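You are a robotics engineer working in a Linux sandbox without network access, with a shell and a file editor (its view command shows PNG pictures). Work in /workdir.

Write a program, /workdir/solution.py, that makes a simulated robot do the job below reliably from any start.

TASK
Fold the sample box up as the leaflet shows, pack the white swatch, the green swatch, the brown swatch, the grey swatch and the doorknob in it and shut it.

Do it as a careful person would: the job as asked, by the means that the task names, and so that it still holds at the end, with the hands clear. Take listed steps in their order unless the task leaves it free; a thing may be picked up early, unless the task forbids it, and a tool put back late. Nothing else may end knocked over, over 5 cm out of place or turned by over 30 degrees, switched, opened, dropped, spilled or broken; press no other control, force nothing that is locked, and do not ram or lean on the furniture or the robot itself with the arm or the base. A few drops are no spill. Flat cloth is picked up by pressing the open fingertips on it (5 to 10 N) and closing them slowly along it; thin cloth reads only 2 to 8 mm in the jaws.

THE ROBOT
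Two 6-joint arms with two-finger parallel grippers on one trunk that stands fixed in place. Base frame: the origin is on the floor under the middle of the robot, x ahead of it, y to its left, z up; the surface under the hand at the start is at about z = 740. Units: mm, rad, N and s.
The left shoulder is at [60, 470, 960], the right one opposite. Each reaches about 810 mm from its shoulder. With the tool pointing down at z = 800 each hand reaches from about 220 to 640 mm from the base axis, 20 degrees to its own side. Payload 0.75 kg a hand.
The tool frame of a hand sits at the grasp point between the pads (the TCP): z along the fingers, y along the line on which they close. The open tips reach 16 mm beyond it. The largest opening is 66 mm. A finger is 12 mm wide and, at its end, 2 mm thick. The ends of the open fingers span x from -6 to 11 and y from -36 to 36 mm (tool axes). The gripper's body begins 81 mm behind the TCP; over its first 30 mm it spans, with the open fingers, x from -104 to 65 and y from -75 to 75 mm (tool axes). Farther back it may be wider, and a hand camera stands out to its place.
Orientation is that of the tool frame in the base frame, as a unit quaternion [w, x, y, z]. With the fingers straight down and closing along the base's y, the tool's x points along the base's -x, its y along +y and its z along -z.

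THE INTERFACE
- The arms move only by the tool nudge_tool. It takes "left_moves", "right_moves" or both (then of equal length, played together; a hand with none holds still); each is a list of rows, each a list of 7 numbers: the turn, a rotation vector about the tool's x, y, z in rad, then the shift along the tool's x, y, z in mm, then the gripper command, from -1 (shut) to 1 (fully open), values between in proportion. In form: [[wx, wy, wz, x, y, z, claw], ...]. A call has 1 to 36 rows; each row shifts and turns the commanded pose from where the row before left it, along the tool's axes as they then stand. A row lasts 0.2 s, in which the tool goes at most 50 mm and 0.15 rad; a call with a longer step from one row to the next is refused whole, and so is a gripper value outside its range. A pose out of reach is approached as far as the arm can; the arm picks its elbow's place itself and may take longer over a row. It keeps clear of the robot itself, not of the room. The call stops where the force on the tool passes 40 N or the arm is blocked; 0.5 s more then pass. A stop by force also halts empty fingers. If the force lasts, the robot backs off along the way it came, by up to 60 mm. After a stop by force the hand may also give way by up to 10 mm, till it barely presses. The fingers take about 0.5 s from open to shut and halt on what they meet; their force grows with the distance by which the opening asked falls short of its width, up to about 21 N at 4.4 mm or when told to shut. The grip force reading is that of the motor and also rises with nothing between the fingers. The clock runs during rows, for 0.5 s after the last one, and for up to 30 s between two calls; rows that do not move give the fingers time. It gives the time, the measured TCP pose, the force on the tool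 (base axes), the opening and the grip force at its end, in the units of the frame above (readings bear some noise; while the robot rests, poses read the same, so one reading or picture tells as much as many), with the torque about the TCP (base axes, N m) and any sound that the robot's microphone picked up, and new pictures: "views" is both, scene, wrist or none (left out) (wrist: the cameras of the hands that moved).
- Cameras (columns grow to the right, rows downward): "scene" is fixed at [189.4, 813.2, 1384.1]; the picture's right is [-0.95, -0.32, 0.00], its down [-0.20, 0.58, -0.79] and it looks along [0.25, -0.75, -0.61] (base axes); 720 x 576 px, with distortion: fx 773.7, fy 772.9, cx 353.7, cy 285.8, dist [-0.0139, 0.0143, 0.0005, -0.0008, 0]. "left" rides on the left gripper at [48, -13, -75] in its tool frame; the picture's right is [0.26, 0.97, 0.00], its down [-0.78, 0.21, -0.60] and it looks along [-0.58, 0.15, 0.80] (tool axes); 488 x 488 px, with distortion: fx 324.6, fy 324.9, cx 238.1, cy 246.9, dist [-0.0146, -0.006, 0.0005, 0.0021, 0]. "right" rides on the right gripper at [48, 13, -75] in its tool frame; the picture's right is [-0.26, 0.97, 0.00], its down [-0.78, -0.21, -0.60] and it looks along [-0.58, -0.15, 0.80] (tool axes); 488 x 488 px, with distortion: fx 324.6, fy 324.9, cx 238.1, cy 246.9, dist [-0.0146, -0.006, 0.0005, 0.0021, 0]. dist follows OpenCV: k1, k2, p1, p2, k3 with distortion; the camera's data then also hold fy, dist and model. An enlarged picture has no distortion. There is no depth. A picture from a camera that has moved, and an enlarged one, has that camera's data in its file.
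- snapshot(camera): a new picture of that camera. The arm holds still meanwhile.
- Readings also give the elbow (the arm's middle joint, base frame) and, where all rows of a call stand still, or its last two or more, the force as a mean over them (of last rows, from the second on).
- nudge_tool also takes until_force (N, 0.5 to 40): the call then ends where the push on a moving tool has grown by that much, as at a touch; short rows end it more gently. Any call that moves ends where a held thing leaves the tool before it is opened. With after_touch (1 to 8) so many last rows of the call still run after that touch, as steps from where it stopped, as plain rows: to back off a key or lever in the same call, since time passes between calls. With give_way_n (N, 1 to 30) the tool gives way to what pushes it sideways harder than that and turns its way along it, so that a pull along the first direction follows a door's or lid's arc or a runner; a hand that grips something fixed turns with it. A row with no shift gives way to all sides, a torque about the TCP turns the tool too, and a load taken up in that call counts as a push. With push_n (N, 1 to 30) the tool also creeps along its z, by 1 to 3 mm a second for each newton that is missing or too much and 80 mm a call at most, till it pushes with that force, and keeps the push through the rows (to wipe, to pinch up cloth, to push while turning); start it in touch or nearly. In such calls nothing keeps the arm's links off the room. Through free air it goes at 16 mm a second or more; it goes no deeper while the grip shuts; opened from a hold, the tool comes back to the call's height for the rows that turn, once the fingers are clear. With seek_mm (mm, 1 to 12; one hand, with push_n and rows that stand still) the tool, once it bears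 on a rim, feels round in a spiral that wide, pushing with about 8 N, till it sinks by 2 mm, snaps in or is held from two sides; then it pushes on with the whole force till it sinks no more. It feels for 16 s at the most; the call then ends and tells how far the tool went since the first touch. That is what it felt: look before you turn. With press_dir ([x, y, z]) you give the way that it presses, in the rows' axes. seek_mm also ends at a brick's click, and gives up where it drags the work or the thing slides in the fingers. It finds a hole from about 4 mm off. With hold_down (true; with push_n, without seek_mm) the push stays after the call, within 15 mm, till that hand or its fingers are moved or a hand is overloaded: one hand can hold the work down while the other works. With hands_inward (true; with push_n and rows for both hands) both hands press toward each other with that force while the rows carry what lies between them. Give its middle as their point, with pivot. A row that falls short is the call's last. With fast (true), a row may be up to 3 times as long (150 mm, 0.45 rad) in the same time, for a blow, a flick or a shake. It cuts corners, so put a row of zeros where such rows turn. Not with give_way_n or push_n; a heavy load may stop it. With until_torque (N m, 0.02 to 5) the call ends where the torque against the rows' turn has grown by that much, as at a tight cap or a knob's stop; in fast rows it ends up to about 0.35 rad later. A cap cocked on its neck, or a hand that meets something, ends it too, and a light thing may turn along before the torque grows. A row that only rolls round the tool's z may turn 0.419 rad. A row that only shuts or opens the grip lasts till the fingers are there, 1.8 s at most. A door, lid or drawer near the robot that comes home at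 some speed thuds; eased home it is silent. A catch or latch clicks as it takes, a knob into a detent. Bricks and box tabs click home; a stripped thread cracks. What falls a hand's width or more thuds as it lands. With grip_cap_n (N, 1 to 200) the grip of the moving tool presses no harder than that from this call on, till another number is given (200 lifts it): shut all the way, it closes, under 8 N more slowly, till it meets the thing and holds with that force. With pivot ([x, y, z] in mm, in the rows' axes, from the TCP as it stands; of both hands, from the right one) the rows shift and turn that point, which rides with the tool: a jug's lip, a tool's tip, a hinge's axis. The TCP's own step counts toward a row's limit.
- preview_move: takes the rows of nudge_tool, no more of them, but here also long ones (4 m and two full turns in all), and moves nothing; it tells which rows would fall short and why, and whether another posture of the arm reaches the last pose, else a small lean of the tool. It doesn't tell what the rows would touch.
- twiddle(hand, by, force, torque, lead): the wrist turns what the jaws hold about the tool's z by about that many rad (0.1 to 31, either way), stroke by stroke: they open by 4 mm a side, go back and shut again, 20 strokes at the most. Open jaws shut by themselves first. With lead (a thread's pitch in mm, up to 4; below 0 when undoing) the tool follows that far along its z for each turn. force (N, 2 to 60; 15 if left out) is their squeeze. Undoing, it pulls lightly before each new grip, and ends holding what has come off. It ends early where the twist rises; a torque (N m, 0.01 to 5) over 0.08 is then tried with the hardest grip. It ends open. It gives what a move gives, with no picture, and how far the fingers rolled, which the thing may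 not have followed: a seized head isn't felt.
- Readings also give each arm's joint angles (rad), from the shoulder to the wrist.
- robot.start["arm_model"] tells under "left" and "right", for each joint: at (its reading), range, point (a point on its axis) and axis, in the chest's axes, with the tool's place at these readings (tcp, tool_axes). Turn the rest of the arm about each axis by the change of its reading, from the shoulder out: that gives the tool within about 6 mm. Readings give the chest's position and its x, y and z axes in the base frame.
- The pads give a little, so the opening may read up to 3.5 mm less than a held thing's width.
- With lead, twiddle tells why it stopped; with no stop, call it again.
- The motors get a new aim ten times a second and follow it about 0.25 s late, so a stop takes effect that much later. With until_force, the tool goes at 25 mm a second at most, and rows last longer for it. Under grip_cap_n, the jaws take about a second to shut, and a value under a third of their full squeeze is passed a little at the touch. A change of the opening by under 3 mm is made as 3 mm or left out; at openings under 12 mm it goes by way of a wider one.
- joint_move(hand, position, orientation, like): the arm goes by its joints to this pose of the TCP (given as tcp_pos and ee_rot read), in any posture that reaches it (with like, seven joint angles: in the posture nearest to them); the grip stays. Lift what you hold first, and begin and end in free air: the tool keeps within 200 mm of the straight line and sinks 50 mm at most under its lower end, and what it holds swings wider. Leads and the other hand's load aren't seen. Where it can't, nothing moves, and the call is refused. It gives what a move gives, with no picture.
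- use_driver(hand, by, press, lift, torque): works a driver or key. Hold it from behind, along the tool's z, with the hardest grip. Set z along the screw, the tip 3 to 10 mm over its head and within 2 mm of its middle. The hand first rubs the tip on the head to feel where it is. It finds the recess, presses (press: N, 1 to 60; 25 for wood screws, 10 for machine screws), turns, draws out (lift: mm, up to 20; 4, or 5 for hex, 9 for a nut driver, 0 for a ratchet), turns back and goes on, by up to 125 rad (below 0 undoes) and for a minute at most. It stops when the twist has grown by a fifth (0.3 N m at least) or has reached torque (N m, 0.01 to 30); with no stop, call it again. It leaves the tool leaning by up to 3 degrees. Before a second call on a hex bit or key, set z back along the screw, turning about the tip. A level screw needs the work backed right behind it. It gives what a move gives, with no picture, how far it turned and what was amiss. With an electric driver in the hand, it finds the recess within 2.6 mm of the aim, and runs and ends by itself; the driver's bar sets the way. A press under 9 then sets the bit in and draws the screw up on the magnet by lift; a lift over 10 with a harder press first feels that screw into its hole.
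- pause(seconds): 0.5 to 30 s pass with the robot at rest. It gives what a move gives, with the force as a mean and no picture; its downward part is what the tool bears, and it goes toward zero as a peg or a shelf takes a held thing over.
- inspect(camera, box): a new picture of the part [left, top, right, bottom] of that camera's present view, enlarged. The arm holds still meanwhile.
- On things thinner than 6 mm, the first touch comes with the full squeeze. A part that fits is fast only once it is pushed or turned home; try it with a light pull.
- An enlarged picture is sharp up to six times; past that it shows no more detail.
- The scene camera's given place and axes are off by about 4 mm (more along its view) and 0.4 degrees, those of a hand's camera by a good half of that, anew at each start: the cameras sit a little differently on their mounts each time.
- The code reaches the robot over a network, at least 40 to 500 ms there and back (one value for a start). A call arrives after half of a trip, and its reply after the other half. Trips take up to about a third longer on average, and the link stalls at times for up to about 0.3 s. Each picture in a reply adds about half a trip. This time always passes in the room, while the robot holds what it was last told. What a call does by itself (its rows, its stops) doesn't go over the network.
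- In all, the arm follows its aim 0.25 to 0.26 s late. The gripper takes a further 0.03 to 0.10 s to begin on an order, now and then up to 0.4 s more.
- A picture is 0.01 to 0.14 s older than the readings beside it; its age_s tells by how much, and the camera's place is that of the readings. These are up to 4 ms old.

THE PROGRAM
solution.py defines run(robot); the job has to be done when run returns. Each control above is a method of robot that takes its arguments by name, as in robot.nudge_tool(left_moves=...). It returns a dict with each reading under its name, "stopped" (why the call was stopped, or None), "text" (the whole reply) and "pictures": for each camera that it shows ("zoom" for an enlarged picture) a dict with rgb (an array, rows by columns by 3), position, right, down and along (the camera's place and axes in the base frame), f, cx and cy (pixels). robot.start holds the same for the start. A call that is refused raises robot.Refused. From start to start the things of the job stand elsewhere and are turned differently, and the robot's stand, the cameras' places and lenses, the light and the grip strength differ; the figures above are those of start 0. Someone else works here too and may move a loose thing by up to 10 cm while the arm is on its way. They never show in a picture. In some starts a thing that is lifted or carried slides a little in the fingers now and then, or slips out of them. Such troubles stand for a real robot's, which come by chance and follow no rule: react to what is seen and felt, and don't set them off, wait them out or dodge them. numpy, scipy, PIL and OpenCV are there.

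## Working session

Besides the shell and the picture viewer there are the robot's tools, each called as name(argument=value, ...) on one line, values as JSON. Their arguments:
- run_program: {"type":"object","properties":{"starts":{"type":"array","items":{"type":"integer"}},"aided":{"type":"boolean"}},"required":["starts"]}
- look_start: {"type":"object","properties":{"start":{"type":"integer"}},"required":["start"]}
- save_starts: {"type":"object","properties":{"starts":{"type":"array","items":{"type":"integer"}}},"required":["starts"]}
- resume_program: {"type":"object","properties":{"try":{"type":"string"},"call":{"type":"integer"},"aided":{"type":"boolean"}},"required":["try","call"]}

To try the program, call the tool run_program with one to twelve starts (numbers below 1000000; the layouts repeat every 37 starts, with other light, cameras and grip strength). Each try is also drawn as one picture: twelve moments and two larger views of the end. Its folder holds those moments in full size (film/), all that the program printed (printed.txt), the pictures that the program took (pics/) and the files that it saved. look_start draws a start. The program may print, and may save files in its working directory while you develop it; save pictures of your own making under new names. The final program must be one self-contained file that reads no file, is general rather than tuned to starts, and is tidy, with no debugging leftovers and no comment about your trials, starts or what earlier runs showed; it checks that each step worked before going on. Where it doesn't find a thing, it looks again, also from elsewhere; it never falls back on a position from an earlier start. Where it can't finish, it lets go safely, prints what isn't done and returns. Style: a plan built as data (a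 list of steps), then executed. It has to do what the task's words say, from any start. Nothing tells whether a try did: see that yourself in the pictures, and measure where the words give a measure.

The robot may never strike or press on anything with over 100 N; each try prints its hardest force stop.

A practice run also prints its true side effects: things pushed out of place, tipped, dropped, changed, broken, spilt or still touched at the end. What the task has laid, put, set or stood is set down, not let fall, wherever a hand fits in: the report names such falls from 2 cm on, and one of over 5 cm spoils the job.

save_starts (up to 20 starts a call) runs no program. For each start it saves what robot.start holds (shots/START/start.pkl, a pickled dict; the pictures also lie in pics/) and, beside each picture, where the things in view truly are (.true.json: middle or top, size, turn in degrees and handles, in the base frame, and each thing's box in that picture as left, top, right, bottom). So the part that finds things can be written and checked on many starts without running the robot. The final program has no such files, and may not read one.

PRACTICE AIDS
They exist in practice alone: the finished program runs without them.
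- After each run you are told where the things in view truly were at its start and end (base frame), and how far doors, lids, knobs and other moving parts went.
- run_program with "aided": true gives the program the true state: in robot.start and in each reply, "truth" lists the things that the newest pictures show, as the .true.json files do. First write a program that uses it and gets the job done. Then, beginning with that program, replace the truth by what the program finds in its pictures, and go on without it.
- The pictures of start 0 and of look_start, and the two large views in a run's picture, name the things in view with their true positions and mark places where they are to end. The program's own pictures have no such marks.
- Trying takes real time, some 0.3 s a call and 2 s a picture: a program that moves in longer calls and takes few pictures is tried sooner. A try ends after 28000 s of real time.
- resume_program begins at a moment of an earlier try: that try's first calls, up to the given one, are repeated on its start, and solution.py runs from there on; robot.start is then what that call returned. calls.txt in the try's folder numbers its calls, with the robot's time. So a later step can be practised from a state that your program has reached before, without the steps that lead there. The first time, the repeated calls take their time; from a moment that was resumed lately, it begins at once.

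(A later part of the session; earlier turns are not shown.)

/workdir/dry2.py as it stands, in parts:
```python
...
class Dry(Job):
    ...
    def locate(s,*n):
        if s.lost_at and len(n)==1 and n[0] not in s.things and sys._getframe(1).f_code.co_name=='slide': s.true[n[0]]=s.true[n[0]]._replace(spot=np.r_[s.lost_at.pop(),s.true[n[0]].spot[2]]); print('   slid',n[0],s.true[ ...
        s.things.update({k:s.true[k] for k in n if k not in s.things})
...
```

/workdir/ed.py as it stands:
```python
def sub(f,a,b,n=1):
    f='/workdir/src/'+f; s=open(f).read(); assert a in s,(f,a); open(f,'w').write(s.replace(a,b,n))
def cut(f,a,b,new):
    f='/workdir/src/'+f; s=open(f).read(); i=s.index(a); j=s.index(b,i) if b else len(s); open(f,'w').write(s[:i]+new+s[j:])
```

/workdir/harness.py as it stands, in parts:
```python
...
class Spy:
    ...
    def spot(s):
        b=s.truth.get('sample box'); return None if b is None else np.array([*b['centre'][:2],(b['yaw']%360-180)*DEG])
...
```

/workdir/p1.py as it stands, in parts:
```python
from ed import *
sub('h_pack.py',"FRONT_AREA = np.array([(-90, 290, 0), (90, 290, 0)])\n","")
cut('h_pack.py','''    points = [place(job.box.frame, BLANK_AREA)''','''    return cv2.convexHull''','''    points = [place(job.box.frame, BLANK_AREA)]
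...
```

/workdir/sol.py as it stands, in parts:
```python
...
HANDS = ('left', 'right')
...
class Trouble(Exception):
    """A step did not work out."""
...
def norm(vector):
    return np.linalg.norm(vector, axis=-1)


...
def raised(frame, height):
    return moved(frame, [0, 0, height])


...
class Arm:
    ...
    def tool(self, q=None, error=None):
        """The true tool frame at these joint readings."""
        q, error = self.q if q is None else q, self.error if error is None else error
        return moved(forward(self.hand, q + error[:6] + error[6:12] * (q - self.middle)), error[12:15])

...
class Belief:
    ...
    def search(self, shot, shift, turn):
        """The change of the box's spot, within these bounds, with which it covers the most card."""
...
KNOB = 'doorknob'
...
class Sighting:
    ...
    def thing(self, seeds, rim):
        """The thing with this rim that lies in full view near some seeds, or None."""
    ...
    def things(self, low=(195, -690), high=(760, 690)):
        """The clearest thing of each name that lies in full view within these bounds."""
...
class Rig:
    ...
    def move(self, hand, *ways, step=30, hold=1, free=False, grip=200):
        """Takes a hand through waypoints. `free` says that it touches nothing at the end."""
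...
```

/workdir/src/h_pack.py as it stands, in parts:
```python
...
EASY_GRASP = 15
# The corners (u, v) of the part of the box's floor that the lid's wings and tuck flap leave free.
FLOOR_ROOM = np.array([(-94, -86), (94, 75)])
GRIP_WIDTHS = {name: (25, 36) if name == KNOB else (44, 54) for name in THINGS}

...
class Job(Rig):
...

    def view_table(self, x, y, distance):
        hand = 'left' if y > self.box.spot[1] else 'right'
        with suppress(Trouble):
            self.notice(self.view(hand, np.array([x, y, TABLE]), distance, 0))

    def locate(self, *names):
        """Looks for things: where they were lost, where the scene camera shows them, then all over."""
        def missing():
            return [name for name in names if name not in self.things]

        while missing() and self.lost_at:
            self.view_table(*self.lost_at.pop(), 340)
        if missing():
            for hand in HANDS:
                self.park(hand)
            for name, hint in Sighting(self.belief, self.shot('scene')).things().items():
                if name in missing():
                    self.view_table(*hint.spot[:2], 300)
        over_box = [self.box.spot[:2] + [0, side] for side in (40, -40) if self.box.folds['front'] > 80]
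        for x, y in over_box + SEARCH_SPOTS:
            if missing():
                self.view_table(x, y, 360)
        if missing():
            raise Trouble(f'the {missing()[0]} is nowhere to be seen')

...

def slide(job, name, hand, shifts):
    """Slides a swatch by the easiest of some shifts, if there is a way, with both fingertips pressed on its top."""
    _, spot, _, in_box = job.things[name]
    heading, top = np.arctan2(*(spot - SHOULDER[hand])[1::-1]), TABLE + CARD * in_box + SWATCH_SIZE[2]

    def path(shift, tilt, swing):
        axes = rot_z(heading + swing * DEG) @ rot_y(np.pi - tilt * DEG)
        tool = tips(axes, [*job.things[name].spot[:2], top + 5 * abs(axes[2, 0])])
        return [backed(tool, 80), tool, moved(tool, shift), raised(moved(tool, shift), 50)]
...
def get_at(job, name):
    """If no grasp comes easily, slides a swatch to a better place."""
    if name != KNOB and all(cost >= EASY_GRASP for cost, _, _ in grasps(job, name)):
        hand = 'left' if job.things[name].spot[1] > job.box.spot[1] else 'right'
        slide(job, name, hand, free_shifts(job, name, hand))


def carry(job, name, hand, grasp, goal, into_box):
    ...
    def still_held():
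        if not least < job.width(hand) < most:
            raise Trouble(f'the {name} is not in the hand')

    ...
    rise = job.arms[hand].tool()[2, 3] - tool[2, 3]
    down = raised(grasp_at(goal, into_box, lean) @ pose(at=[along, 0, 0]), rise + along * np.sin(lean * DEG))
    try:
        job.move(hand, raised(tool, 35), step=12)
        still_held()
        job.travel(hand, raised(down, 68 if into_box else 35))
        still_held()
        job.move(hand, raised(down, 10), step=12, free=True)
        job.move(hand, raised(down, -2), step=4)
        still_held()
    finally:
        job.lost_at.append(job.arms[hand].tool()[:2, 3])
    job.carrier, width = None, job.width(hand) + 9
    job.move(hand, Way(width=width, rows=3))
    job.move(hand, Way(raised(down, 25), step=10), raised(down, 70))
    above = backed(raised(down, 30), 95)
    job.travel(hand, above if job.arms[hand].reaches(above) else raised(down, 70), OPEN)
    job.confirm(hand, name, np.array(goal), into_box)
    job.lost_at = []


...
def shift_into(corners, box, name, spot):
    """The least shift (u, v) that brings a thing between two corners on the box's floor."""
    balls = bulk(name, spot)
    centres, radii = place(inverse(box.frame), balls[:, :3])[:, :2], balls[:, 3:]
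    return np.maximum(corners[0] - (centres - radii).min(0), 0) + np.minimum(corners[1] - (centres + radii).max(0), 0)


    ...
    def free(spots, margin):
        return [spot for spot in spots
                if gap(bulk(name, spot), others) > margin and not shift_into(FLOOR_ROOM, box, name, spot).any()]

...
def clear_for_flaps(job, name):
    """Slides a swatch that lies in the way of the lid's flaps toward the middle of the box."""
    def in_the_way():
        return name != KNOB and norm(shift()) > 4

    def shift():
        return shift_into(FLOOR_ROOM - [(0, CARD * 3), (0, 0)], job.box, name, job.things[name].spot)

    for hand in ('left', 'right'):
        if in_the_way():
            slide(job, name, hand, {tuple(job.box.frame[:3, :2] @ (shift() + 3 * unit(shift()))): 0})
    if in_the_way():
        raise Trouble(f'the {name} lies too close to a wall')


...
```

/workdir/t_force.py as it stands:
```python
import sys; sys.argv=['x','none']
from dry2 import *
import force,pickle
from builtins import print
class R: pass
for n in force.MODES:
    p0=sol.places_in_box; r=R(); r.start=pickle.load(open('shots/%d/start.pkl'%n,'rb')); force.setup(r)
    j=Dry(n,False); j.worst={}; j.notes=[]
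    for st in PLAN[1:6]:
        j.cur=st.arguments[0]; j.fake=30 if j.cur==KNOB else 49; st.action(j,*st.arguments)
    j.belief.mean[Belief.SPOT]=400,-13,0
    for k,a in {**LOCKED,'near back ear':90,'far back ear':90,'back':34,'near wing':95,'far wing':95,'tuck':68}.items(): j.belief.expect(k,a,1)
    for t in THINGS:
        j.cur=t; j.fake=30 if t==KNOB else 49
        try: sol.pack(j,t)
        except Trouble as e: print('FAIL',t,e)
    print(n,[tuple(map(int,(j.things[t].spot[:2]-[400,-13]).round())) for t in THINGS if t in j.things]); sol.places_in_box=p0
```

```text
truly, at the end (base frame, mm): sample box middle [425.0, 65.0, 742.0], turned -179.0 degrees; white swatch middle [373.0, 448.0, 749.0], turned 136.0 degrees; green swatch middle [494.0, 402.0, 749.0], turned 135.0 degrees; brown swatch middle [651.0, 261.0, 749.0], turned -137.0 degrees; grey swatch middle [421.0, -460.0, 749.0], turned 0.0 degrees; doorknob middle [522.0, -417.0, 751.0], turned 68.0 degrees; sample box right front ear middle [307.0, 180.0, 765.0], turned to 0.0 degrees (shut 90.0, open 0.0); sample box right side middle [309.0, 62.0, 765.0], turned to 66.8 degrees (shut 90.0, open 0.0); sample box front wall middle [423.0, 182.0, 742.0], turned to 0.1 degrees (shut 90.0, open 0.0); sample box wall top middle [423.0, 211.0, 742.0], turned to -0.0 degrees (shut 90.0, open 0.0); sample box inner wall middle [422.0, 239.0, 742.0], turned to -0.0 degrees (shut 90.0, open 0.0); sample box right back ear middle [311.0, -54.0, 765.0], turned to 0.0 degrees (shut 90.0, open 0.0); sample box lid flap middle [432.0, -272.0, 741.0], turned to 0.0 degrees (shut 90.0, open 0.0); sample box back wall middle [428.0, -53.0, 741.0], turned to -0.0 degrees (shut 90.0, open 0.0); sample box left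 lid wing middle [552.0, -166.0, 742.0], turned to 0.0 degrees (shut 90.0, open 0.0); sample box lid middle [430.0, -165.0, 741.0], turned to 0.0 degrees (shut 90.0, open 0.0)
truly, parts that move: sample box inner wall turns from 90 (shut) to 0 (open) degrees: -0 at the start, -0 to -0 on the way, -0 at the end; sample box wall top turns from 90 (shut) to 0 (open) degrees: -0 at the start, -0 to -0 on the way, -0 at the end; sample box front wall turns from 90 (shut) to 0 (open) degrees: -0 at the start, -0 to 0.1 on the way, 0.1 at the end; sample box right front ear turns from 90 (shut) to 0 (open) degrees: -0 at the start, -0 to -0 on the way, 0 at the end; sample box right back ear turns from 90 (shut) to 0 (open) degrees: 0 at the start, 0 to 0 on the way, 0 at the end; sample box right lid wing turns from 90 (shut) to 0 (open) degrees: 0 at the start, 0 to 0 on the way, 0 at the end; sample box back wall turns from 90 (shut) to 0 (open) degrees: -0 at the start, -0 to -0 on the way, -0 at the end; sample box lid turns from 90 (shut) to 0 (open) degrees: 0 at the start, 0 to 0 on the way, 0 at the end
forced 9
Trying to see that the brown swatch is out of the way: the brown swatch is not in the hand.
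~~~~~~~~^^^^^^^^^^^^^^^^^^^
  File "/workdir/sol.py", line 1409, in bring_box
    slide(job, goal)
    ~~~~~^^^^^^^^^^^
TypeError: slide() missing 2 required positional arguments: 'hand' and 'shifts'

start 10: the program ran to its end; ended at 490 s after 230 calls; force stops 0; side effects: none; picture: runs/089_start10/film.png
truly, at the start (base frame, mm): sample box middle [416.0, 82.0, 741.0], turned 152.0 degrees; white swatch middle [298.0, 438.0, 749.0], turned 47.0 degrees; sample box inside top [415.0, 80.0, 743.0], turned 152.0 degrees; green swatch middle [250.0, 271.0, 749.0], turned 71.0 degrees; brown swatch middle [483.0, 398.0, 749.0], turned -129.0 degrees; grey swatch middle [582.0, -405.0, 749.0], turned -110.0 degrees; doorknob middle [272.0, -370.0, 751.0], turned -65.0 degrees; sample box back wall middle [362.0, -22.0, 741.0], turned to -0.0 degrees (shut 90.0, open 0.0); sample box lid middle [310.0, -122.0, 741.0], turned to 0.0 degrees (shut 90.0, open 0.0); sample box right front ear middle [353.0, 247.0, 741.0], turned to -0.0 degrees (shut 90.0, open 0.0); sample box right side middle [299.0, 143.0, 741.0], turned to 0.0 degrees (shut 90.0, open 0.0); sample box front wall middle [470.0, 186.0, 741.0], turned to -0.0 degrees (shut 90.0, open 0.0); sample box left back ear middle [479.0, -83.0, 741.0], turned to 0.0 degrees (shut 90.0, open 0.0); sample box right back ear middle [245.0, 39.0, 741.0], turned to 0.0 degrees (shut 90.0, open 0.0); sample box wall top middle [483.0, 211.0, 741.0], turned to -0.0 degrees (shut 90.0, open 0.0); sample box left lid wing middle [417.0, -181.0, 741.0], turned to 0.0 degrees (shut 90.0, open 0.0)
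truly, at the end (base frame, mm): sample box middle [403.0, 83.0, 742.0], turned 150.0 degrees; white swatch middle [298.0, 438.0, 749.0], turned 47.0 degrees; sample box inside top [402.0, 81.0, 743.0], turned 150.0 degrees; green swatch middle [403.0, 492.0, 749.0], turned 0.0 degrees; brown swatch middle [548.0, 357.0, 749.0], turned -45.0 degrees; grey swatch middle [582.0, -405.0, 749.0], turned -110.0 degrees; sample box right side middle [302.0, 140.0, 765.0], turned to 67.8 degrees (shut 90.0, open 0.0); sample box right front ear middle [360.0, 242.0, 765.0], turned to 0.0 degrees (shut 90.0, open 0.0); sample box front wall middle [461.0, 184.0, 742.0], turned to 0.1 degrees (shut 90.0, open 0.0); sample box wall top middle [475.0, 209.0, 742.0], turned to -0.0 degrees (shut 90.0, open 0.0); sample box right back ear middle [244.0, 39.0, 765.0], turned to 0.0 degrees (shut 90.0, open 0.0); sample box inner wall middle [489.0, 234.0, 742.0], turned to -0.0 degrees (shut 90.0, open 0.0); sample box back wall middle [344.0, -19.0, 741.0], turned to -0.0 degrees (shut 90.0, open 0.0); sample box left side middle [517.0, 17.0, 742.0], turned to 0.0 degrees (shut 90.0, open 0.0); sample box left front ear middle [576.0, 119.0, 742.0], turned to 0.0 degrees (shut 90.0, open 0.0); sample box lid middle [289.0, -116.0, 741.0], turned to 0.0 degrees (shut 90.0, open 0.0)
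truly, parts that move: sample box back wall turns from 90 (shut) to 0 (open) degrees: -0 at the start, -0 to -0 on the way, -0 at the end; sample box lid turns from 90 (shut) to 0 (open) degrees: 0 at the start, 0 to 0 on the way, 0 at the end; sample box right front ear turns from 90 (shut) to 0 (open) degrees: -0 at the start, -0 to -0 on the way, 0 at the end; sample box right side turns from 90 (shut) to 0 (open) degrees: 0 at the start, 0 to 122.2 on the way, 67.8 at the end; sample box front wall turns from 90 (shut) to 0 (open) degrees: -0 at the start, -0 to 0.2 on the way, 0.1 at the end; sample box left back ear turns from 90 (shut) to 0 (open) degrees: 0 at the start, 0 to 0.1 on the way, 0.1 at the end; sample box right back ear turns from 90 (shut) to 0 (open) degrees: 0 at the start, 0 to 0 on the way, 0 at the end; sample box wall top turns from 90 (shut) to 0 (open) degrees: -0 at the start, -0 to -0 on the way, -0 at the end
forced 10
Trying to raise the first side wall: the far side does not stay up.
~~~~~~~~^^^^^^^^^^^^^^^^^^^
  File "/workdir/sol.py", line 1409, in bring_box
    slide(job, goal)
    ~~~~~^^^^^^^^^^^
TypeError: slide() missing 2 required positional arguments: 'hand' and 'shifts'

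start 11: the program ran to its end; ended at 341 s after 183 calls; force stops 0; side effects: none; picture: runs/089_start11/film.png
truly, at the start (base frame, mm): sample box middle [347.0, 74.0, 741.0], turned -157.0 degrees; white swatch middle [297.0, 373.0, 749.0], turned 42.0 degrees; sample box inside top [348.0, 72.0, 743.0], turned -157.0 degrees; green swatch middle [485.0, 502.0, 749.0], turned -179.0 degrees; brown swatch middle [479.0, 406.0, 749.0], turned -169.0 degrees; grey swatch middle [357.0, -329.0, 749.0], turned -137.0 degrees; doorknob middle [248.0, -372.0, 751.0], turned -160.0 degrees; sample box left front ear middle [424.0, 233.0, 741.0], turned to -0.0 degrees (shut 90.0, open 0.0); sample box back wall middle [392.0, -34.0, 741.0], turned to -0.0 degrees (shut 90.0, open 0.0); sample box right back ear middle [270.0, -85.0, 741.0], turned to 0.0 degrees (shut 90.0, open 0.0); sample box lid middle [435.0, -138.0, 741.0], turned to 0.0 degrees (shut 90.0, open 0.0); sample box right lid wing middle [324.0, -188.0, 741.0], turned to 0.0 degrees (shut 90.0, open 0.0); sample box right side middle [225.0, 23.0, 741.0], turned to 0.0 degrees (shut 90.0, open 0.0); sample box left side middle [469.0, 124.0, 741.0], turned to 0.0 degrees (shut 90.0, open 0.0); sample box left back ear middle [514.0, 17.0, 741.0], turned to 0.0 degrees (shut 90.0, open 0.0); sample box inner wall middle [280.0, 235.0, 741.0], turned to -0.0 degrees (shut 90.0, open 0.0)
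truly, at the end (base frame, mm): sample box middle [328.0, 64.0, 742.0], turned -156.0 degrees; white swatch middle [362.0, 415.0, 749.0], turned 135.0 degrees; sample box inside top [328.0, 63.0, 743.0], turned -156.0 degrees; green swatch middle [485.0, 502.0, 749.0], turned -179.0 degrees; brown swatch middle [479.0, 406.0, 749.0], turned -169.0 degrees; grey swatch middle [407.0, -458.0, 749.0], turned 180.0 degrees; doorknob middle [576.0, -368.0, 751.0], turned -25.0 degrees; sample box left side middle [431.0, 110.0, 766.0], turned to 74.8 degrees (shut 90.0, open 0.0); sample box left back ear middle [478.0, 3.0, 766.0], turned to 0.0 degrees (shut 90.0, open 0.0); sample box left front ear middle [384.0, 218.0, 766.0], turned to 0.0 degrees (shut 90.0, open 0.0); sample box back wall middle [375.0, -43.0, 742.0], turned to -0.0 degrees (shut 90.0, open 0.0); sample box front wall middle [281.0, 172.0, 742.0], turned to 0.0 degrees (shut 90.0, open 0.0); sample box wall top middle [269.0, 198.0, 742.0], turned to -0.0 degrees (shut 90.0, open 0.0); sample box inner wall middle [258.0, 224.0, 742.0], turned to -0.0 degrees (shut 90.0, open 0.0); sample box right side middle [207.0, 11.0, 742.0], turned to 0.0 degrees (shut 90.0, open 0.0); sample box right back ear middle [254.0, -95.0, 742.0], turned to 0.0 degrees (shut 90.0, open 0.0)
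truly, parts that move: sample box left front ear turns from 90 (shut) to 0 (open) degrees: -0 at the start, -0 to -0 on the way, 0 at the end; sample box back wall turns from 90 (shut) to 0 (open) degrees: -0 at the start, -0 to -0 on the way, -0 at the end; sample box right back ear turns from 90 (shut) to 0 (open) degrees: 0 at the start, 0 to 0 on the way, 0 at the end; sample box lid turns from 90 (shut) to 0 (open) degrees: 0 at the start, 0 to 0 on the way, -0 at the end; sample box right lid wing turns from 90 (shut) to 0 (open) degrees: 0 at the start, 0 to 0 on the way, 0 at the end; sample box right side turns from 90 (shut) to 0 (open) degrees: 0 at the start, 0 to 0 on the way, 0 at the end; sample box left side turns from 90 (shut) to 0 (open) degrees: 0 at the start, 0 to 127.4 on the way, 74.8 at the end; sample box left back ear turns from 90 (shut) to 0 (open) degrees: 0 at the start, 0 to 0 on the way, 0 at the end
forced 11
~~~~~~~~^^^^^^^^^^^^^^^^^^^
  File "/workdir/sol.py", line 1409, in bring_box
    slide(job, goal)
    ~~~~~^^^^^^^^^^^
TypeError: slide() missing 2 required positional arguments: 'hand' and 'shifts'

start 12: the program ran to its end; ended at 205 s after 111 calls; force stops 0; side effects: none; picture: runs/089_start12/film.png
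truly, at the start (base frame, mm): sample box middle [489.0, 51.0, 741.0], turned 161.0 degrees; white swatch middle [454.0, 350.0, 749.0], turned -45.0 degrees; sample box inside top [489.0, 49.0, 743.0], turned 161.0 degrees; green swatch middle [363.0, 464.0, 749.0], turned -105.0 degrees; brown swatch middle [560.0, 413.0, 749.0], turned 32.0 degrees; grey swatch middle [668.0, -374.0, 749.0], turned 164.0 degrees; doorknob middle [405.0, -400.0, 751.0], turned -79.0 degrees; sample box right front ear middle [402.0, 204.0, 741.0], turned to -0.0 degrees (shut 90.0, open 0.0); sample box right lid wing middle [299.0, -130.0, 741.0], turned to 0.0 degrees (shut 90.0, open 0.0); sample box right back ear middle [327.0, -17.0, 741.0], turned to 0.0 degrees (shut 90.0, open 0.0); sample box lid middle [415.0, -166.0, 741.0], turned to 0.0 degrees (shut 90.0, open 0.0); sample box back wall middle [452.0, -60.0, 741.0], turned to -0.0 degrees (shut 90.0, open 0.0); sample box right side middle [364.0, 93.0, 741.0], turned to 0.0 degrees (shut 90.0, open 0.0); sample box wall top middle [536.0, 189.0, 741.0], turned to -0.0 degrees (shut 90.0, open 0.0); sample box inner wall middle [545.0, 216.0, 741.0], turned to -0.0 degrees (shut 90.0, open 0.0); sample box front wall middle [527.0, 162.0, 741.0], turned to -0.0 degrees (shut 90.0, open 0.0)
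truly, at the end (base frame, mm): sample box middle [448.0, 73.0, 742.0], turned 165.0 degrees; white swatch middle [465.0, 502.0, 749.0], turned -134.0 degrees; sample box inside top [448.0, 71.0, 743.0], turned 165.0 degrees; green swatch middle [363.0, 464.0, 749.0], turned -105.0 degrees; brown swatch middle [560.0, 413.0, 749.0], turned 32.0 degrees; grey swatch middle [668.0, -374.0, 749.0], turned 164.0 degrees; doorknob middle [409.0, -445.0, 751.0], turned -79.0 degrees; sample box right front ear middle [366.0, 216.0, 765.0], turned to 0.0 degrees (shut 90.0, open 0.0); sample box right side middle [336.0, 103.0, 765.0], turned to 67.1 degrees (shut 90.0, open 0.0); sample box front wall middle [478.0, 186.0, 742.0], turned to 0.0 degrees (shut 90.0, open 0.0); sample box wall top middle [486.0, 214.0, 742.0], turned to -0.0 degrees (shut 90.0, open 0.0); sample box inner wall middle [493.0, 241.0, 742.0], turned to -0.0 degrees (shut 90.0, open 0.0); sample box right back ear middle [305.0, -10.0, 765.0], turned to 0.0 degrees (shut 90.0, open 0.0); sample box back wall middle [418.0, -41.0, 741.0], turned to -0.0 degrees (shut 90.0, open 0.0); sample box left front ear middle [606.0, 152.0, 742.0], turned to 0.0 degrees (shut 90.0, open 0.0); sample box left side middle [576.0, 38.0, 742.0], turned to 0.0 degrees (shut 90.0, open 0.0)
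truly, parts that move: sample box right front ear turns from 90 (shut) to 0 (open) degrees: -0 at the start, -0 to -0 on the way, 0 at the end; sample box right lid wing turns from 90 (shut) to 0 (open) degrees: 0 at the start, 0 to 0 on the way, 0 at the end; sample box right back ear turns from 90 (shut) to 0 (open) degrees: 0 at the start, 0 to 0 on the way, 0 at the end; sample box lid turns from 90 (shut) to 0 (open) degrees: 0 at the start, 0 to 0 on the way, -0 at the end; sample box back wall turns from 90 (shut) to 0 (open) degrees: -0 at the start, -0 to -0 on the way, -0 at the end; sample box right side turns from 90 (shut) to 0 (open) degrees: 0 at the start, 0 to 123.5 on the way, 67.1 at the end; sample box wall top turns from 90 (shut) to 0 (open) degrees: -0 at the start, -0 to -0 on the way, -0 at the end; sample box inner wall turns from 90 (shut) to 0 (open) degrees: -0 at the start, -0 to -0 on the way, -0 at the end
forced 12
~~~~~~~~^^^^^^^^^^^^^^^^^^^
  File "/workdir/sol.py", line 1409, in bring_box
    slide(job, goal)
    ~~~~~^^^^^^^^^^^
TypeError: slide() missing 2 required positional arguments: 'hand' and 'shifts'
```

```bash
cd /workdir && cat > e_tmp.py <<'E'
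from ed import *
f='h_pack.py'
sub(f,"def slide(job, name","def slide_swatch(job, name")
sub(f," slide(job, name, hand, free_shifts"," slide_swatch(job, name, hand, free_shifts")
sub(f," slide(job, name, hand, {tuple"," slide_swatch(job, name, hand, {tuple")
sub(f,"""# The corners (u, v) of the part of the box's floor that the lid's wings and tuck flap leave free.
FLOOR_ROOM = np.array([(-94, -86), (94, 75)])
""","""# Corners (u, v) in the box's frame: of the room that the lid's flaps leave free, and of the floor to lay things on.
CLEAR_OF_FLAPS, FLOOR_ROOM = np.array([(-94, -np.inf), (94, 75)]), np.array([(-94, -86), (94, 75)])
""")
cut(f,"    def in_the_way():","    for hand in ('left', 'right'):",'''    def shift():
        return shift_into(CLEAR_OF_FLAPS, job.box, name, job.things[name].spot)

    def in_the_way():
        return name != KNOB and norm(shift()) > 4

''')
sub(f,"    for hand in ('left', 'right'):","    for hand in HANDS:")
E
python3 e_tmp.py && python3 build.py && sed -i "s/f_code.co_name=='slide'/f_code.co_name=='slide_swatch'/" dry2.py && grep -n "^HANDS" sol.py; grep -oP "^(def|class) \K\w+" sol.py | sort | uniq -d; grep -oP "^[A-Z_, ]+(?= =)" sol.py | tr ',' '\n' | tr -d ' ' | sort | uniq -d; awk 'length>120' sol.py; python3 -m pyflakes sol.py 2>&1 | head; grep -n "brown" runs/089_start3/log.txt | cut -c1-190 | tail -22; python3 dry6.py s 0 | tail -4; cat dryall.sh; time python3 dry2.py q 99 1 2 3
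```

```text
23:HANDS = ('left', 'right')
SPREAD
python3.13: No module named pyflakes
39:    things#18 s grey  s0.20 d[ 1.7 -2.3] y-0; brown s0.23 d[ 4.4 -5.6] y-0; white s0.22 d[ 9.3 -1.3] y1; green s0.23 d[ 6.7 -2. ] y1; doork s0.25 d[ 2.7 -0.7]
45:    things#20 l brown s0.21 d[ 5.9 -3.3] y-1
51:    things#22 l brown s0.12 d[-20.6  14.7] y3; green s0.19 d[ 6.3 -1.3] y0
86:== 3 see that the brown swatch is out of the way t127 c59 box(416,-13,-7,t0) 
87:   carry brown swatch left (180, -30, 0) [480. 445. 135.]
88:   steer:1125<travel:1135 l c61 tip[125. 270. 117.] e[ 2. -2.  3.] w66.0 f[11. -4. -1.]  brown(622,206,749 y146.0 t0)
89:    confirm#30 l brown s0.21 d[ 6.8 -2.6] y-1
90:   carry:2270<set_aside:2338 l c63 tip[157. 254.  55.] e[ 2. -2.  1.] w66.0 f[-10.   4.   2.]  brown(622,206,749 y146.0 t0)
91:    confirm#31 l brown s0.21 d[ 7.1 -2.5] y-1
92:   carry:2274<set_aside:2338 l c65 tip[180. 242.   5.] e[-0. -1. -1.] w66.0 f[-11.   6.   3.]  brown(622,206,749 y146.0 t0)
93:   carry:2277<set_aside:2338 l c66 tip[181. 243.   6.] e[ 1. -1. -0.] w48.8 f[-12.   4.   3.]  brown(623,206,749 y145.0 t0)
94:   carry:2284<set_aside:2338 l c67 tip[180. 244.  39.] e[-0.  1. -2.] w48.8 f[11. -4. -4.]  brown(622,208,783 y145.0 t1)
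95:   steer:1125<travel:1135 l c69 tip[ -1. 464.  39.] e[-2. -1. -2.] w48.8 f[ 2. -0.  0.]  brown(472,446,783 y-45.0 t0)
96:   carry:2288<set_aside:2338 l c70 tip[  2. 465.  21.] e[ 1. -0.  5.] w48.8 f[-12.   2.  10.]  brown(474,446,765 y-44.0 t3)
97:   carry:2289<set_aside:2338 l c71 tip[  5. 465.  14.] e[ 4.  0. 10.] w48.8 f[-5. -2. 18.]  brown(477,446,758 y-45.0 t15)
98:   carry:2294<set_aside:2338 l c72 tip[  2. 465.   3.] e[ 1.  0. -1.] w57.9 f[ 2. -2.  6.]  brown(477,447,758 y-45.0 t15)
99:   carry:2295<set_aside:2338 l c73 tip[  0. 465.  74.] e[-1.  1. -3.] w57.9 f[ 0.  0. -4.]  brown(477,447,758 y-45.0 t15)
100:   steer:1125<travel:1135 l c74 tip[ 38. 436. 115.] e[-0.  1. -3.] w65.8 f[-13.   4.  -1.]  brown(477,447,758 y-45.0 t15)
101:    confirm#32 l brown s0.20 d[ 8.3 -1.9] y-1
183:== end t263 c128 real 241 box(423,-11,-6,t0) nS=66 white(343,420,749 y47.0 t0) green(518,385,749 y-42.0 t0) brown(477,447,758 y-45.0 t15) grey (475,-541,749 y113.0 t0) doork(399,-444,751
0 (-46, 56, 0) [-46.  46.] ['l((0, -10, 0), 0, -40) c2']
0 (65, 56, 0) [53. 47.] ['l((-12, -8, 0), 15, -40) c10']
0 (-78, 44, 90) [-66.  34.] ['l((12, -9, 0), 0, 40) c5']
0 (50, 0, 45) [50.  0.] []
export OMP_NUM_THREADS=1 OPENBLAS_NUM_THREADS=1
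python3 dry2.py ${1:-q} ${2:-99} $(seq 0 18) > /tmp/dryA.txt 2>&1 &
python3 dry2.py ${1:-q} ${2:-99} $(seq 19 36) > /tmp/dryB.txt 2>&1; wait; cat /tmp/dryA.txt /tmp/dryB.txt
1 total 1363 s, cpu 7
   slid brown swatch [527. 399.   2.]
2 total 1369 s, cpu 7
3 total 1360 s, cpu 7
real	0m21.774s
user	0m21.917s
sys	0m0.052s
```

```bash
cd /workdir && sed -n 52,87p runs/089_start3/log.txt | cut -c1-170; sed -n 101,120p runs/089_start3/log.txt | cut -c1-170; for s in 7 9; do grep -n -B12 -A3 '!!!' runs/089_start$s/log.txt | cut -c1-170 | head -24; done
```

```text
   choice view:1193<view_table:2132 r (10, 0, 300) c0
   steer:1125<travel:1135 r c30 tip[ -71. -429.  200.] e[-1. -1. -0.] w66.0 f[7. 0. 2.]  white(418,396,749 y-16.0 t0)
    things#23 r doork s0.24 d[1.3 0.1]
   carry white swatch left (180, 0, 0) [345. 415.  45.]
   steer:1125<travel:1135 l c32 tip[-48. 406. 129.] e[ 1. -0.  1.] w66.0 f[-7.  1.  1.]  white(418,396,749 y-16.0 t0)
    confirm#24 l white s0.25 d[ 5.1 -2.4] y-2
   carry:2270<set_aside:2338 l c34 tip[-49. 407.  59.] e[-0.  1.  0.] w66.0 f[ 1. -0.  3.]  white(418,396,749 y-16.0 t0)
    confirm#25 l white s0.25 d[ 5.3 -2.1] y-2
   carry:2274<set_aside:2338 l c36 tip[-49. 407.   3.] e[-1.  0. -1.] w66.0 f[-0. -0.  2.]  white(418,396,749 y-16.0 t0)
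   carry:2277<set_aside:2338 l c37 tip[-45. 406.   3.] e[ 3. -1. -0.] w49.1 f[-7.  1.  2.]  white(422,394,750 y-17.0 t0)
   carry:2284<set_aside:2338 l c38 tip[-46. 406.  39.] e[ 2. -1.  0.] w49.1 f[ 0.  0. -7.]  white(421,394,786 y-16.0 t1)
   steer:1125<travel:1135 l c39 tip[-127.  419.   39.] e[-1. -1.  0.] w49.1 f[ 7. -2. -5.]  white(341,420,786 y47.0 t0)
   carry:2288<set_aside:2338 l c40 tip[-127.  420.   12.] e[-1.  0. -2.] w49.1 f[-1.  1.  3.]  white(341,421,759 y47.0 t0)
   carry:2289<set_aside:2338 l c41 tip[-126.  420.    3.] e[1. 0. 1.] w49.1 f[ 1. -0.  4.]  white(343,420,749 y46.0 t0)
   carry:2294<set_aside:2338 l c42 tip[-125.  419.    2.] e[ 1. -1.  0.] w58.1 f[ 2. -1.  2.]  white(343,420,749 y47.0 t0)
   carry:2295<set_aside:2338 l c43 tip[-124.  420.   75.] e[ 3. -1.  2.] w58.1 f[-1.  0. -6.]  white(343,420,749 y47.0 t0)
   steer:1125<travel:1135 l c44 tip[-127.  420.  128.] e[ 0. -0. -1.] w66.0 f[ 0.  0. -5.]  white(343,420,749 y47.0 t0)
    confirm#26 l white s0.25 d[ 5.4 -2.5] y-0
== 2 see that the green swatch is out of the way t97 c45 box(416,-13,-7,t0) 
   carry green swatch left (180, 0, 0) [555. 355. 135.]
   steer:1125<travel:1135 l c46 tip[-170.  296.  129.] e[-1. -1.  1.] w66.0 f[ 3. -2. -1.]  green(283,302,749 y141.0 t0)
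    confirm#27 l green s0.20 d[ 5.6 -1.2] y0
   carry:2270<set_aside:2338 l c48 tip[-169.  298.   60.] e[1. 0. 1.] w66.0 f[ 1. -1.  4.]  green(283,302,749 y141.0 t0)
    confirm#28 l green s0.20 d[ 6.3 -1.5] y0
   carry:2274<set_aside:2338 l c50 tip[-169.  297.    4.] e[ 1. -0.  1.] w66.0 f[ 0. -1.  4.]  green(283,302,749 y141.0 t0)
   carry:2277<set_aside:2338 l c51 tip[-169.  297.    4.] e[ 0. -0.  0.] w48.8 f[ 2. -0. 12.]  green(283,302,749 y141.0 t0)
   carry:2284<set_aside:2338 l c52 tip[-168.  296.   40.] e[ 1. -1.  1.] w48.8 f[ 1.  1. -6.]  green(284,301,785 y140.0 t0)
   steer:1125<travel:1135 l c53 tip[ 86. 384.  36.] e[-2. -0. -3.] w48.8 f[-10.   2.   2.]  green(547,357,782 y-46.0 t0)
   carry:2288<set_aside:2338 l c54 tip[ 86. 385.  11.] e[-2.  1. -3.] w48.8 f[-3.  1.  3.]  green(547,358,756 y-45.0 t1)
   carry:2289<set_aside:2338 l c55 tip[ 88. 384.   4.] e[ 0. -1.  2.] w48.8 f[-1. -1.  6.]  green(549,356,749 y-46.0 t0)
   carry:2294<set_aside:2338 l c56 tip[ 87. 385.   2.] e[0. 0. 0.] w57.9 f[ 1. -0.  3.]  green(549,356,749 y-46.0 t0)
   carry:2295<set_aside:2338 l c57 tip[ 88. 384.  75.] e[ 1. -1.  1.] w57.9 f[-1. -0. -5.]  green(549,356,749 y-46.0 t0)
   steer:1125<travel:1135 l c58 tip[ 86. 387. 129.] e[-1.  3.  0.] w66.0 f[ 1. -1. -5.]  green(549,356,749 y-46.0 t0)
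    confirm#29 l green s0.22 d[ 6.4 -3. ] y-0
== 3 see that the brown swatch is out of the way t127 c59 box(416,-13,-7,t0) 
   carry brown swatch left (180, -30, 0) [480. 445. 135.]
    confirm#32 l brown s0.20 d[ 8.3 -1.9] y-1
== 4 see that the grey swatch is out of the way t162 c75 box(416,-13,-7,t0) 
== 5 see that the doorknob is out of the way t162 c75 box(416,-13,-7,t0) 
   carry doorknob right (0, 0, 0) [ 405. -445.    0.]
   steer:1125<travel:1135 r c76 tip[ -57. -406.  128.] e[ 0.  1. -1.] w66.0 f[ 3. -1.  2.]  doork(312,-413,751 y59.0 t0)
    confirm#33 r doork s0.24 d[ 1.5 -0.8]
   carry:2270<set_aside:2338 r c78 tip[ -55. -410.   60.] e[ 1. -1.  2.] w66.0 f[ 2. -0.  3.]  doork(312,-413,751 y59.0 t0)
    confirm#34 r doork s0.25 d[ 2.5 -0.5]
   carry:2274<set_aside:2338 r c80 tip[ -55. -406.    3.] e[ 1.  2. -0.] w66.0 f[ 2. -2.  4.]  doork(312,-413,751 y59.0 t0)
   carry:2277<set_aside:2338 r c81 tip[ -58. -407.    3.] e[-3.  1. -0.] w29.9 f[-2.  0.  4.]  doork(309,-412,751 y60.0 t0)
   carry:2284<set_aside:2338 r c82 tip[ -54. -407.   39.] e[2. 1. 0.] w29.9 f[ 1. -1. -8.]  doork(314,-413,788 y60.0 t0)
   steer:1125<travel:1135 r c83 tip[  38. -429.   39.] e[ 2. -1.  1.] w29.9 f[-7. -1.  2.]  doork(402,-447,787 y60.0 t1)
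   carry:2288<set_aside:2338 r c84 tip[  36. -429.   12.] e[ 0. -1. -1.] w29.9 f[ 1. -1.  4.]  doork(400,-446,760 y60.0 t0)
   carry:2289<set_aside:2338 r c85 tip[  35. -427.    4.] e[-1.  1.  2.] w29.9 f[-0. -1. 11.]  doork(399,-444,751 y60.0 t0)
   carry:2294<set_aside:2338 r c86 tip[  36. -428.    3.] e[-0.  1.  1.] w39.2 f[1. 1. 9.]  doork(399,-444,751 y60.0 t0)
   carry:2295<set_aside:2338 r c87 tip[  36. -427.   74.] e[-0.  2.  1.] w38.9 f[-0.  1. -6.]  doork(399,-444,751 y60.0 t0)
   steer:1125<travel:1135 r c88 tip[  36. -427.  128.] e[-0.  1. -0.] w66.0 f[-0.  1. -5.]  doork(399,-444,751 y60.0 t0)
    confirm#35 r doork s0.24 d[2.6 0.3]
== 6 raise the first side wall t183 c89 box(416,-13,-7,t0) 
   choice choose_crease:1585<cost:1607 r (-72, 0, 1) c9
50-== 3 see that the brown swatch is out of the way t58 c27 box(375,135,-2,t0) 
51-== 4 see that the grey swatch is out of the way t58 c27 box(375,135,-2,t0) 
52-   choice view:1193<view_table:2132 r (10, 0, 380) c0
53-   steer:1125<travel:1135 r c28 tip[ -62. -618.  279.] e[ 0.  0. -1.] w66.0 f[6. 1. 1.]  grey (359,-320,749 y139.0 t0)
54-    things#22 r doork s0.25 d[ 6.1 -2.7]
55-   carry grey swatch right (0, 0, 0) [ 555. -400.  225.]
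56-   steer:1125<travel:1135 r c30 tip[  -2. -455.  129.] e[-2.  0.  1.] w66.0 f[1. 0. 4.]  grey (359,-320,749 y139.0 t0)
57-    confirm#23 r grey  s0.25 d[ 5.2 -1.6] y0
58-   carry:2270<set_aside:2338 r c32 tip[   1. -455.   59.] e[ 1. -0.  1.] w66.0 f[ 0. -1.  4.]  grey (359,-320,749 y139.0 t0)
59-    confirm#24 r grey  s0.25 d[ 5.3 -1.8] y0
60-   carry:2274<set_aside:2338 r c34 tip[  -2. -456.    3.] e[-2. -1. -1.] w66.0 f[-2. -1.  3.]  grey (431,-347,749 y141.0 t0)
61-   carry:2277<set_aside:2338 r c35 tip[   2. -454.    4.] e[3. 1. 1.] w0.0 f[-3. -2.  2.]  grey (431,-347,749 y141.0 t0)
62:!!! Trying to see that the grey swatch is out of the way: the grey swatch is not in the hand. still_held:2266<carry:2278<set_aside:2338<make_way:2345<carry_out:2498 c3
63-   let_go:1276<carry_out:2504 r c36 tip[   4. -454.    5.] e[2. 1. 1.] w0.0 f[-4. -4.  2.]  grey (431,-347,749 y141.0 t0)
64-   let_go:1277<carry_out:2504 r c37 tip[   4. -453.   65.] e[2. 1. 1.] w0.0 f[ 1.  1. -6.]  grey (431,-347,749 y141.0 t0)
65-   let_go:1279<carry_out:2504 r c38 tip[   2. -455.  123.] e[-0. -1. -1.] w0.0 f[-0. -0. -5.]  grey (431,-347,749 y141.0 t0)
73-   carry:2294<set_aside:2338 l c50 tip[ 87. 330.   2.] e[ 1. -0. -1.] w57.8 f[-8.  1.  2.]  green(494,402,749 y135.0 t0)
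74-   carry:2295<set_aside:2338 l c51 tip[ 90. 331.  75.] e[3. 0. 1.] w57.8 f[ 0.  1. -5.]  green(494,402,749 y135.0 t0)
75-   steer:1125<travel:1135 l c52 tip[ 90. 330. 128.] e[ 3. -0. -1.] w65.8 f[-2. -0. -5.]  green(494,402,749 y135.0 t0)
76-    confirm#26 l green s0.22 d[ 1.7 -2.6] y-0
77-== 3 see that the brown swatch is out of the way t102 c53 box(418,69,2,t0) 
78-   carry brown swatch left (180, 10, 0) [285. 505. 315.]
79-   steer:1125<travel:1135 l c55 tip[164. 213. 127.] e[-1. -1. -0.] w65.8 f[-13.   7.  -1.]  brown(596,301,749 y-135.0 t0)
80-    confirm#27 l brown s0.21 d[ 0.3 -1.7] y-0
81-   carry:2270<set_aside:2338 l c57 tip[178. 220.  58.] e[ 0. -0. -1.] w65.8 f[-8.  4.  1.]  brown(596,301,749 y-135.0 t0)
82-    confirm#28 l brown s0.23 d[-0.8 -1.1] y-0
83-   carry:2274<set_aside:2338 l c59 tip[185. 226.   8.] e[ 1. -1.  4.] w65.5 f[-12.   4.   6.]  brown(651,261,749 y-137.0 t0)
84-   carry:2277<set_aside:2338 l c60 tip[183. 228.   2.] e[-1.  0. -2.] w0.0 f[ 3. -2.  4.]  brown(651,261,749 y-137.0 t0)
85:!!! Trying to see that the brown swatch is out of the way: the brown swatch is not in the hand. still_held:2266<carry:2278<set_aside:2338<make_way:2345<carry_out:2498 
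86-   let_go:1276<carry_out:2504 l c61 tip[182. 228.   2.] e[-0.  0.  0.] w0.0 f[13. -7. -4.]  brown(651,261,749 y-137.0 t0)
87-   let_go:1277<carry_out:2504 l c62 tip[174. 221.  62.] e[-1.  0.  0.] w0.0 f[-1.  0. -5.]  brown(651,261,749 y-137.0 t0)
88-   let_go:1279<carry_out:2504 l c63 tip[171. 221. 122.] e[-3.  0.  1.] w0.0 f[-0.  0. -4.]  brown(651,261,749 y-137.0 t0)
```

```bash
cd /workdir && cat > pk2.py <<'E'
import glob,re,numpy as np
out=[]
for f in sorted(glob.glob('runs/08[1-9]_*/log.txt')+glob.glob('runs/078_*/log.txt')):
    L=[l for l in open(f) if re.match(r'\s+carry:\d+<',l)]
    for a,b in zip(L,L[1:]):
        wa,wb=(float(re.search(r' w([\d.]+)',x)[1]) for x in (a,b))
        if 25<wa<54 and 6<wb-wa<12 and 'set_aside' in a:
            e=[float(x) for x in re.findall(r'-?\d+\.?',re.search(r' e\[(.*?)\]',a)[1])]
            out.append((e[2],f[5:17],a.strip()[-75:]))
out.sort(reverse=True); print(len(out),np.unique([o[0] for o in out],return_counts=True))
for o in out[:8]: print(o)
E
python3 pk2.py; sed -n '/def let_go/,/^$/p;' src/e_rig.py; tail -12 src/e_rig.py
```

```text
142 (array([-1.,  0.,  1.,  2.,  3.,  4.,  5., 10.]), array([ 2, 11, 47, 68,  9,  2,  2,  1]))
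(10.0, '089_start3/l', '5.  14.] e[ 4.  0. 10.] w48.8 f[-5. -2. 18.]  brown(477,446,758 y-45.0 t15)')
(5.0, '083_start186', ' 380.   7.] e[1. 1. 5.] w49.0 f[-6.  0. 25.]  white(320,403,749 y-179.0 t0)')
(5.0, '083_start184', '.  417.    7.] e[0. 0. 5.] w49.0 f[-3.  1. 28.]  green(300,402,749 y1.0 t0)')
(4.0, '083_start181', '3.   6.] e[-1. -1.  4.] w48.8 f[-4.  1. 20.]  brown(398,395,749 y-180.0 t0)')
(4.0, '083_start180', '.    4.] e[ 0. -0.  4.] w30.0 f[-2.  0.  9.]  doork(568,-385,752 y-44.0 t5)')
(3.0, '089_start8/l', '  4.] e[-2. -0.  3.] w29.9 f[-11.  -1.   8.]  doork(514,-416,751 y-85.0 t0)')
(3.0, '089_start4/l', ' -526.    5.] e[3. 0. 3.] w49.0 f[-1.  0. 11.]  grey (400,-467,749 y0.0 t0)')
(3.0, '083_start187', '   3.] e[ 0. -1.  3.] w30.4 f[-10.  -3.   8.]  doork(551,-388,751 y44.0 t0)')
    def let_go(self):
        """Sets down what is carried, and takes both hands off whatever they touch."""
        if self.carrier and self.width(self.carrier) > 20:
            self.travel(self.carrier, raised(self.carried_from, 40))
            self.move(self.carrier, self.carried_from, step=8)
        self.carrier = None
        for hand in sorted(HANDS, key=lambda hand: self.arms[hand].width == 0):
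            arm = self.arms[hand]
            if gap(self.body(hand), standing_card(self.box)) > 40 and arm.tool()[2, 3] > TABLE + 90:
                continue
            arm.target, tool = arm.q, arm.tool()
            width = self.width(hand)
            with suppress(Trouble):
                self.move(hand, Way(tool, min(width + 20, OPEN) if width > 1 else 0, rows=3))
                self.move(hand, backed(tool, 60), step=15)
            with suppress(Trouble):
                self.move(hand, raised(arm.goal(), 60))
        self.engaged.clear()
        for hand in sorted(HANDS, key=lambda hand: self.arms[hand].width == 0):
            arm = self.arms[hand]
            if gap(self.body(hand), standing_card(self.box)) > 40 and arm.tool()[2, 3] > TABLE + 90:
                continue
            arm.target, tool = arm.q, arm.tool()
            width = self.width(hand)
            with suppress(Trouble):
                self.move(hand, Way(tool, min(width + 20, OPEN) if width > 1 else 0, rows=3))
                self.move(hand, backed(tool, 60), step=15)
            with suppress(Trouble):
                self.move(hand, raised(arm.goal(), 60))
        self.engaged.clear()
```

```bash
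cd /workdir && cat > e_tmp.py <<'E'
from ed import *
f='h_pack.py'
sub(f,"""        job.move(hand, raised(down, -2), step=4)
        still_held()
""","""        job.move(hand, raised(down, -2), step=4)
        still_held()
        if not into_box and job.arms[hand].tool()[2, 3] > down[2, 3] + 5.5:
            job.move(hand, raised(down, 35), step=12)
            job.forget_near(goal)
            raise Trouble(f'the {name} has come down on something')
""")
sub(f,"""    def view_table(self, x, y, distance):""",'''    def forget_near(self, spot):
        self.things = {name: thing for name, thing in self.things.items()
                       if thing.in_box or norm(thing.spot[:2] - spot[:2]) > 180}

    def view_table(self, x, y, distance):''')
E
python3 e_tmp.py && python3 build.py && cp sol.py sol_ctx19a.py && grep -oP "^(def|class) \K\w+" sol.py | sort | uniq -d; awk 'length>120' sol.py; python3 t_force.py 2>&1 | grep -v forced | head -5; python3 dry2.py q 99 4 9; python3 - <<'E'
import numpy as np
print(np.array([1.,2,3])[:2]-(1.,1.,5.)[:2])
E
cat solution.py
```

```text
1 [(52, 30), (-52, 30), (-52, -41), (52, -41), (0, -45)]
   slid brown swatch [527. 399.   2.]
2 [(46, 30), (-46, 30), (-52, -41), (52, -37), (-6, -46)]
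3 [(46, 30), (-46, 30), (-52, -37), (52, -41), (6, -46)]
4 [(46, 24), (-46, 24), (-51, -43), (48, -46), (0, -45)]
4 total 1340 s, cpu 7
9 total 1372 s, cpu 8
[0. 1.]
import sys; sys.path.insert(0,'/workdir')
from harness import go
import force
def run(robot): force.setup(robot); go(robot,99,99)
```

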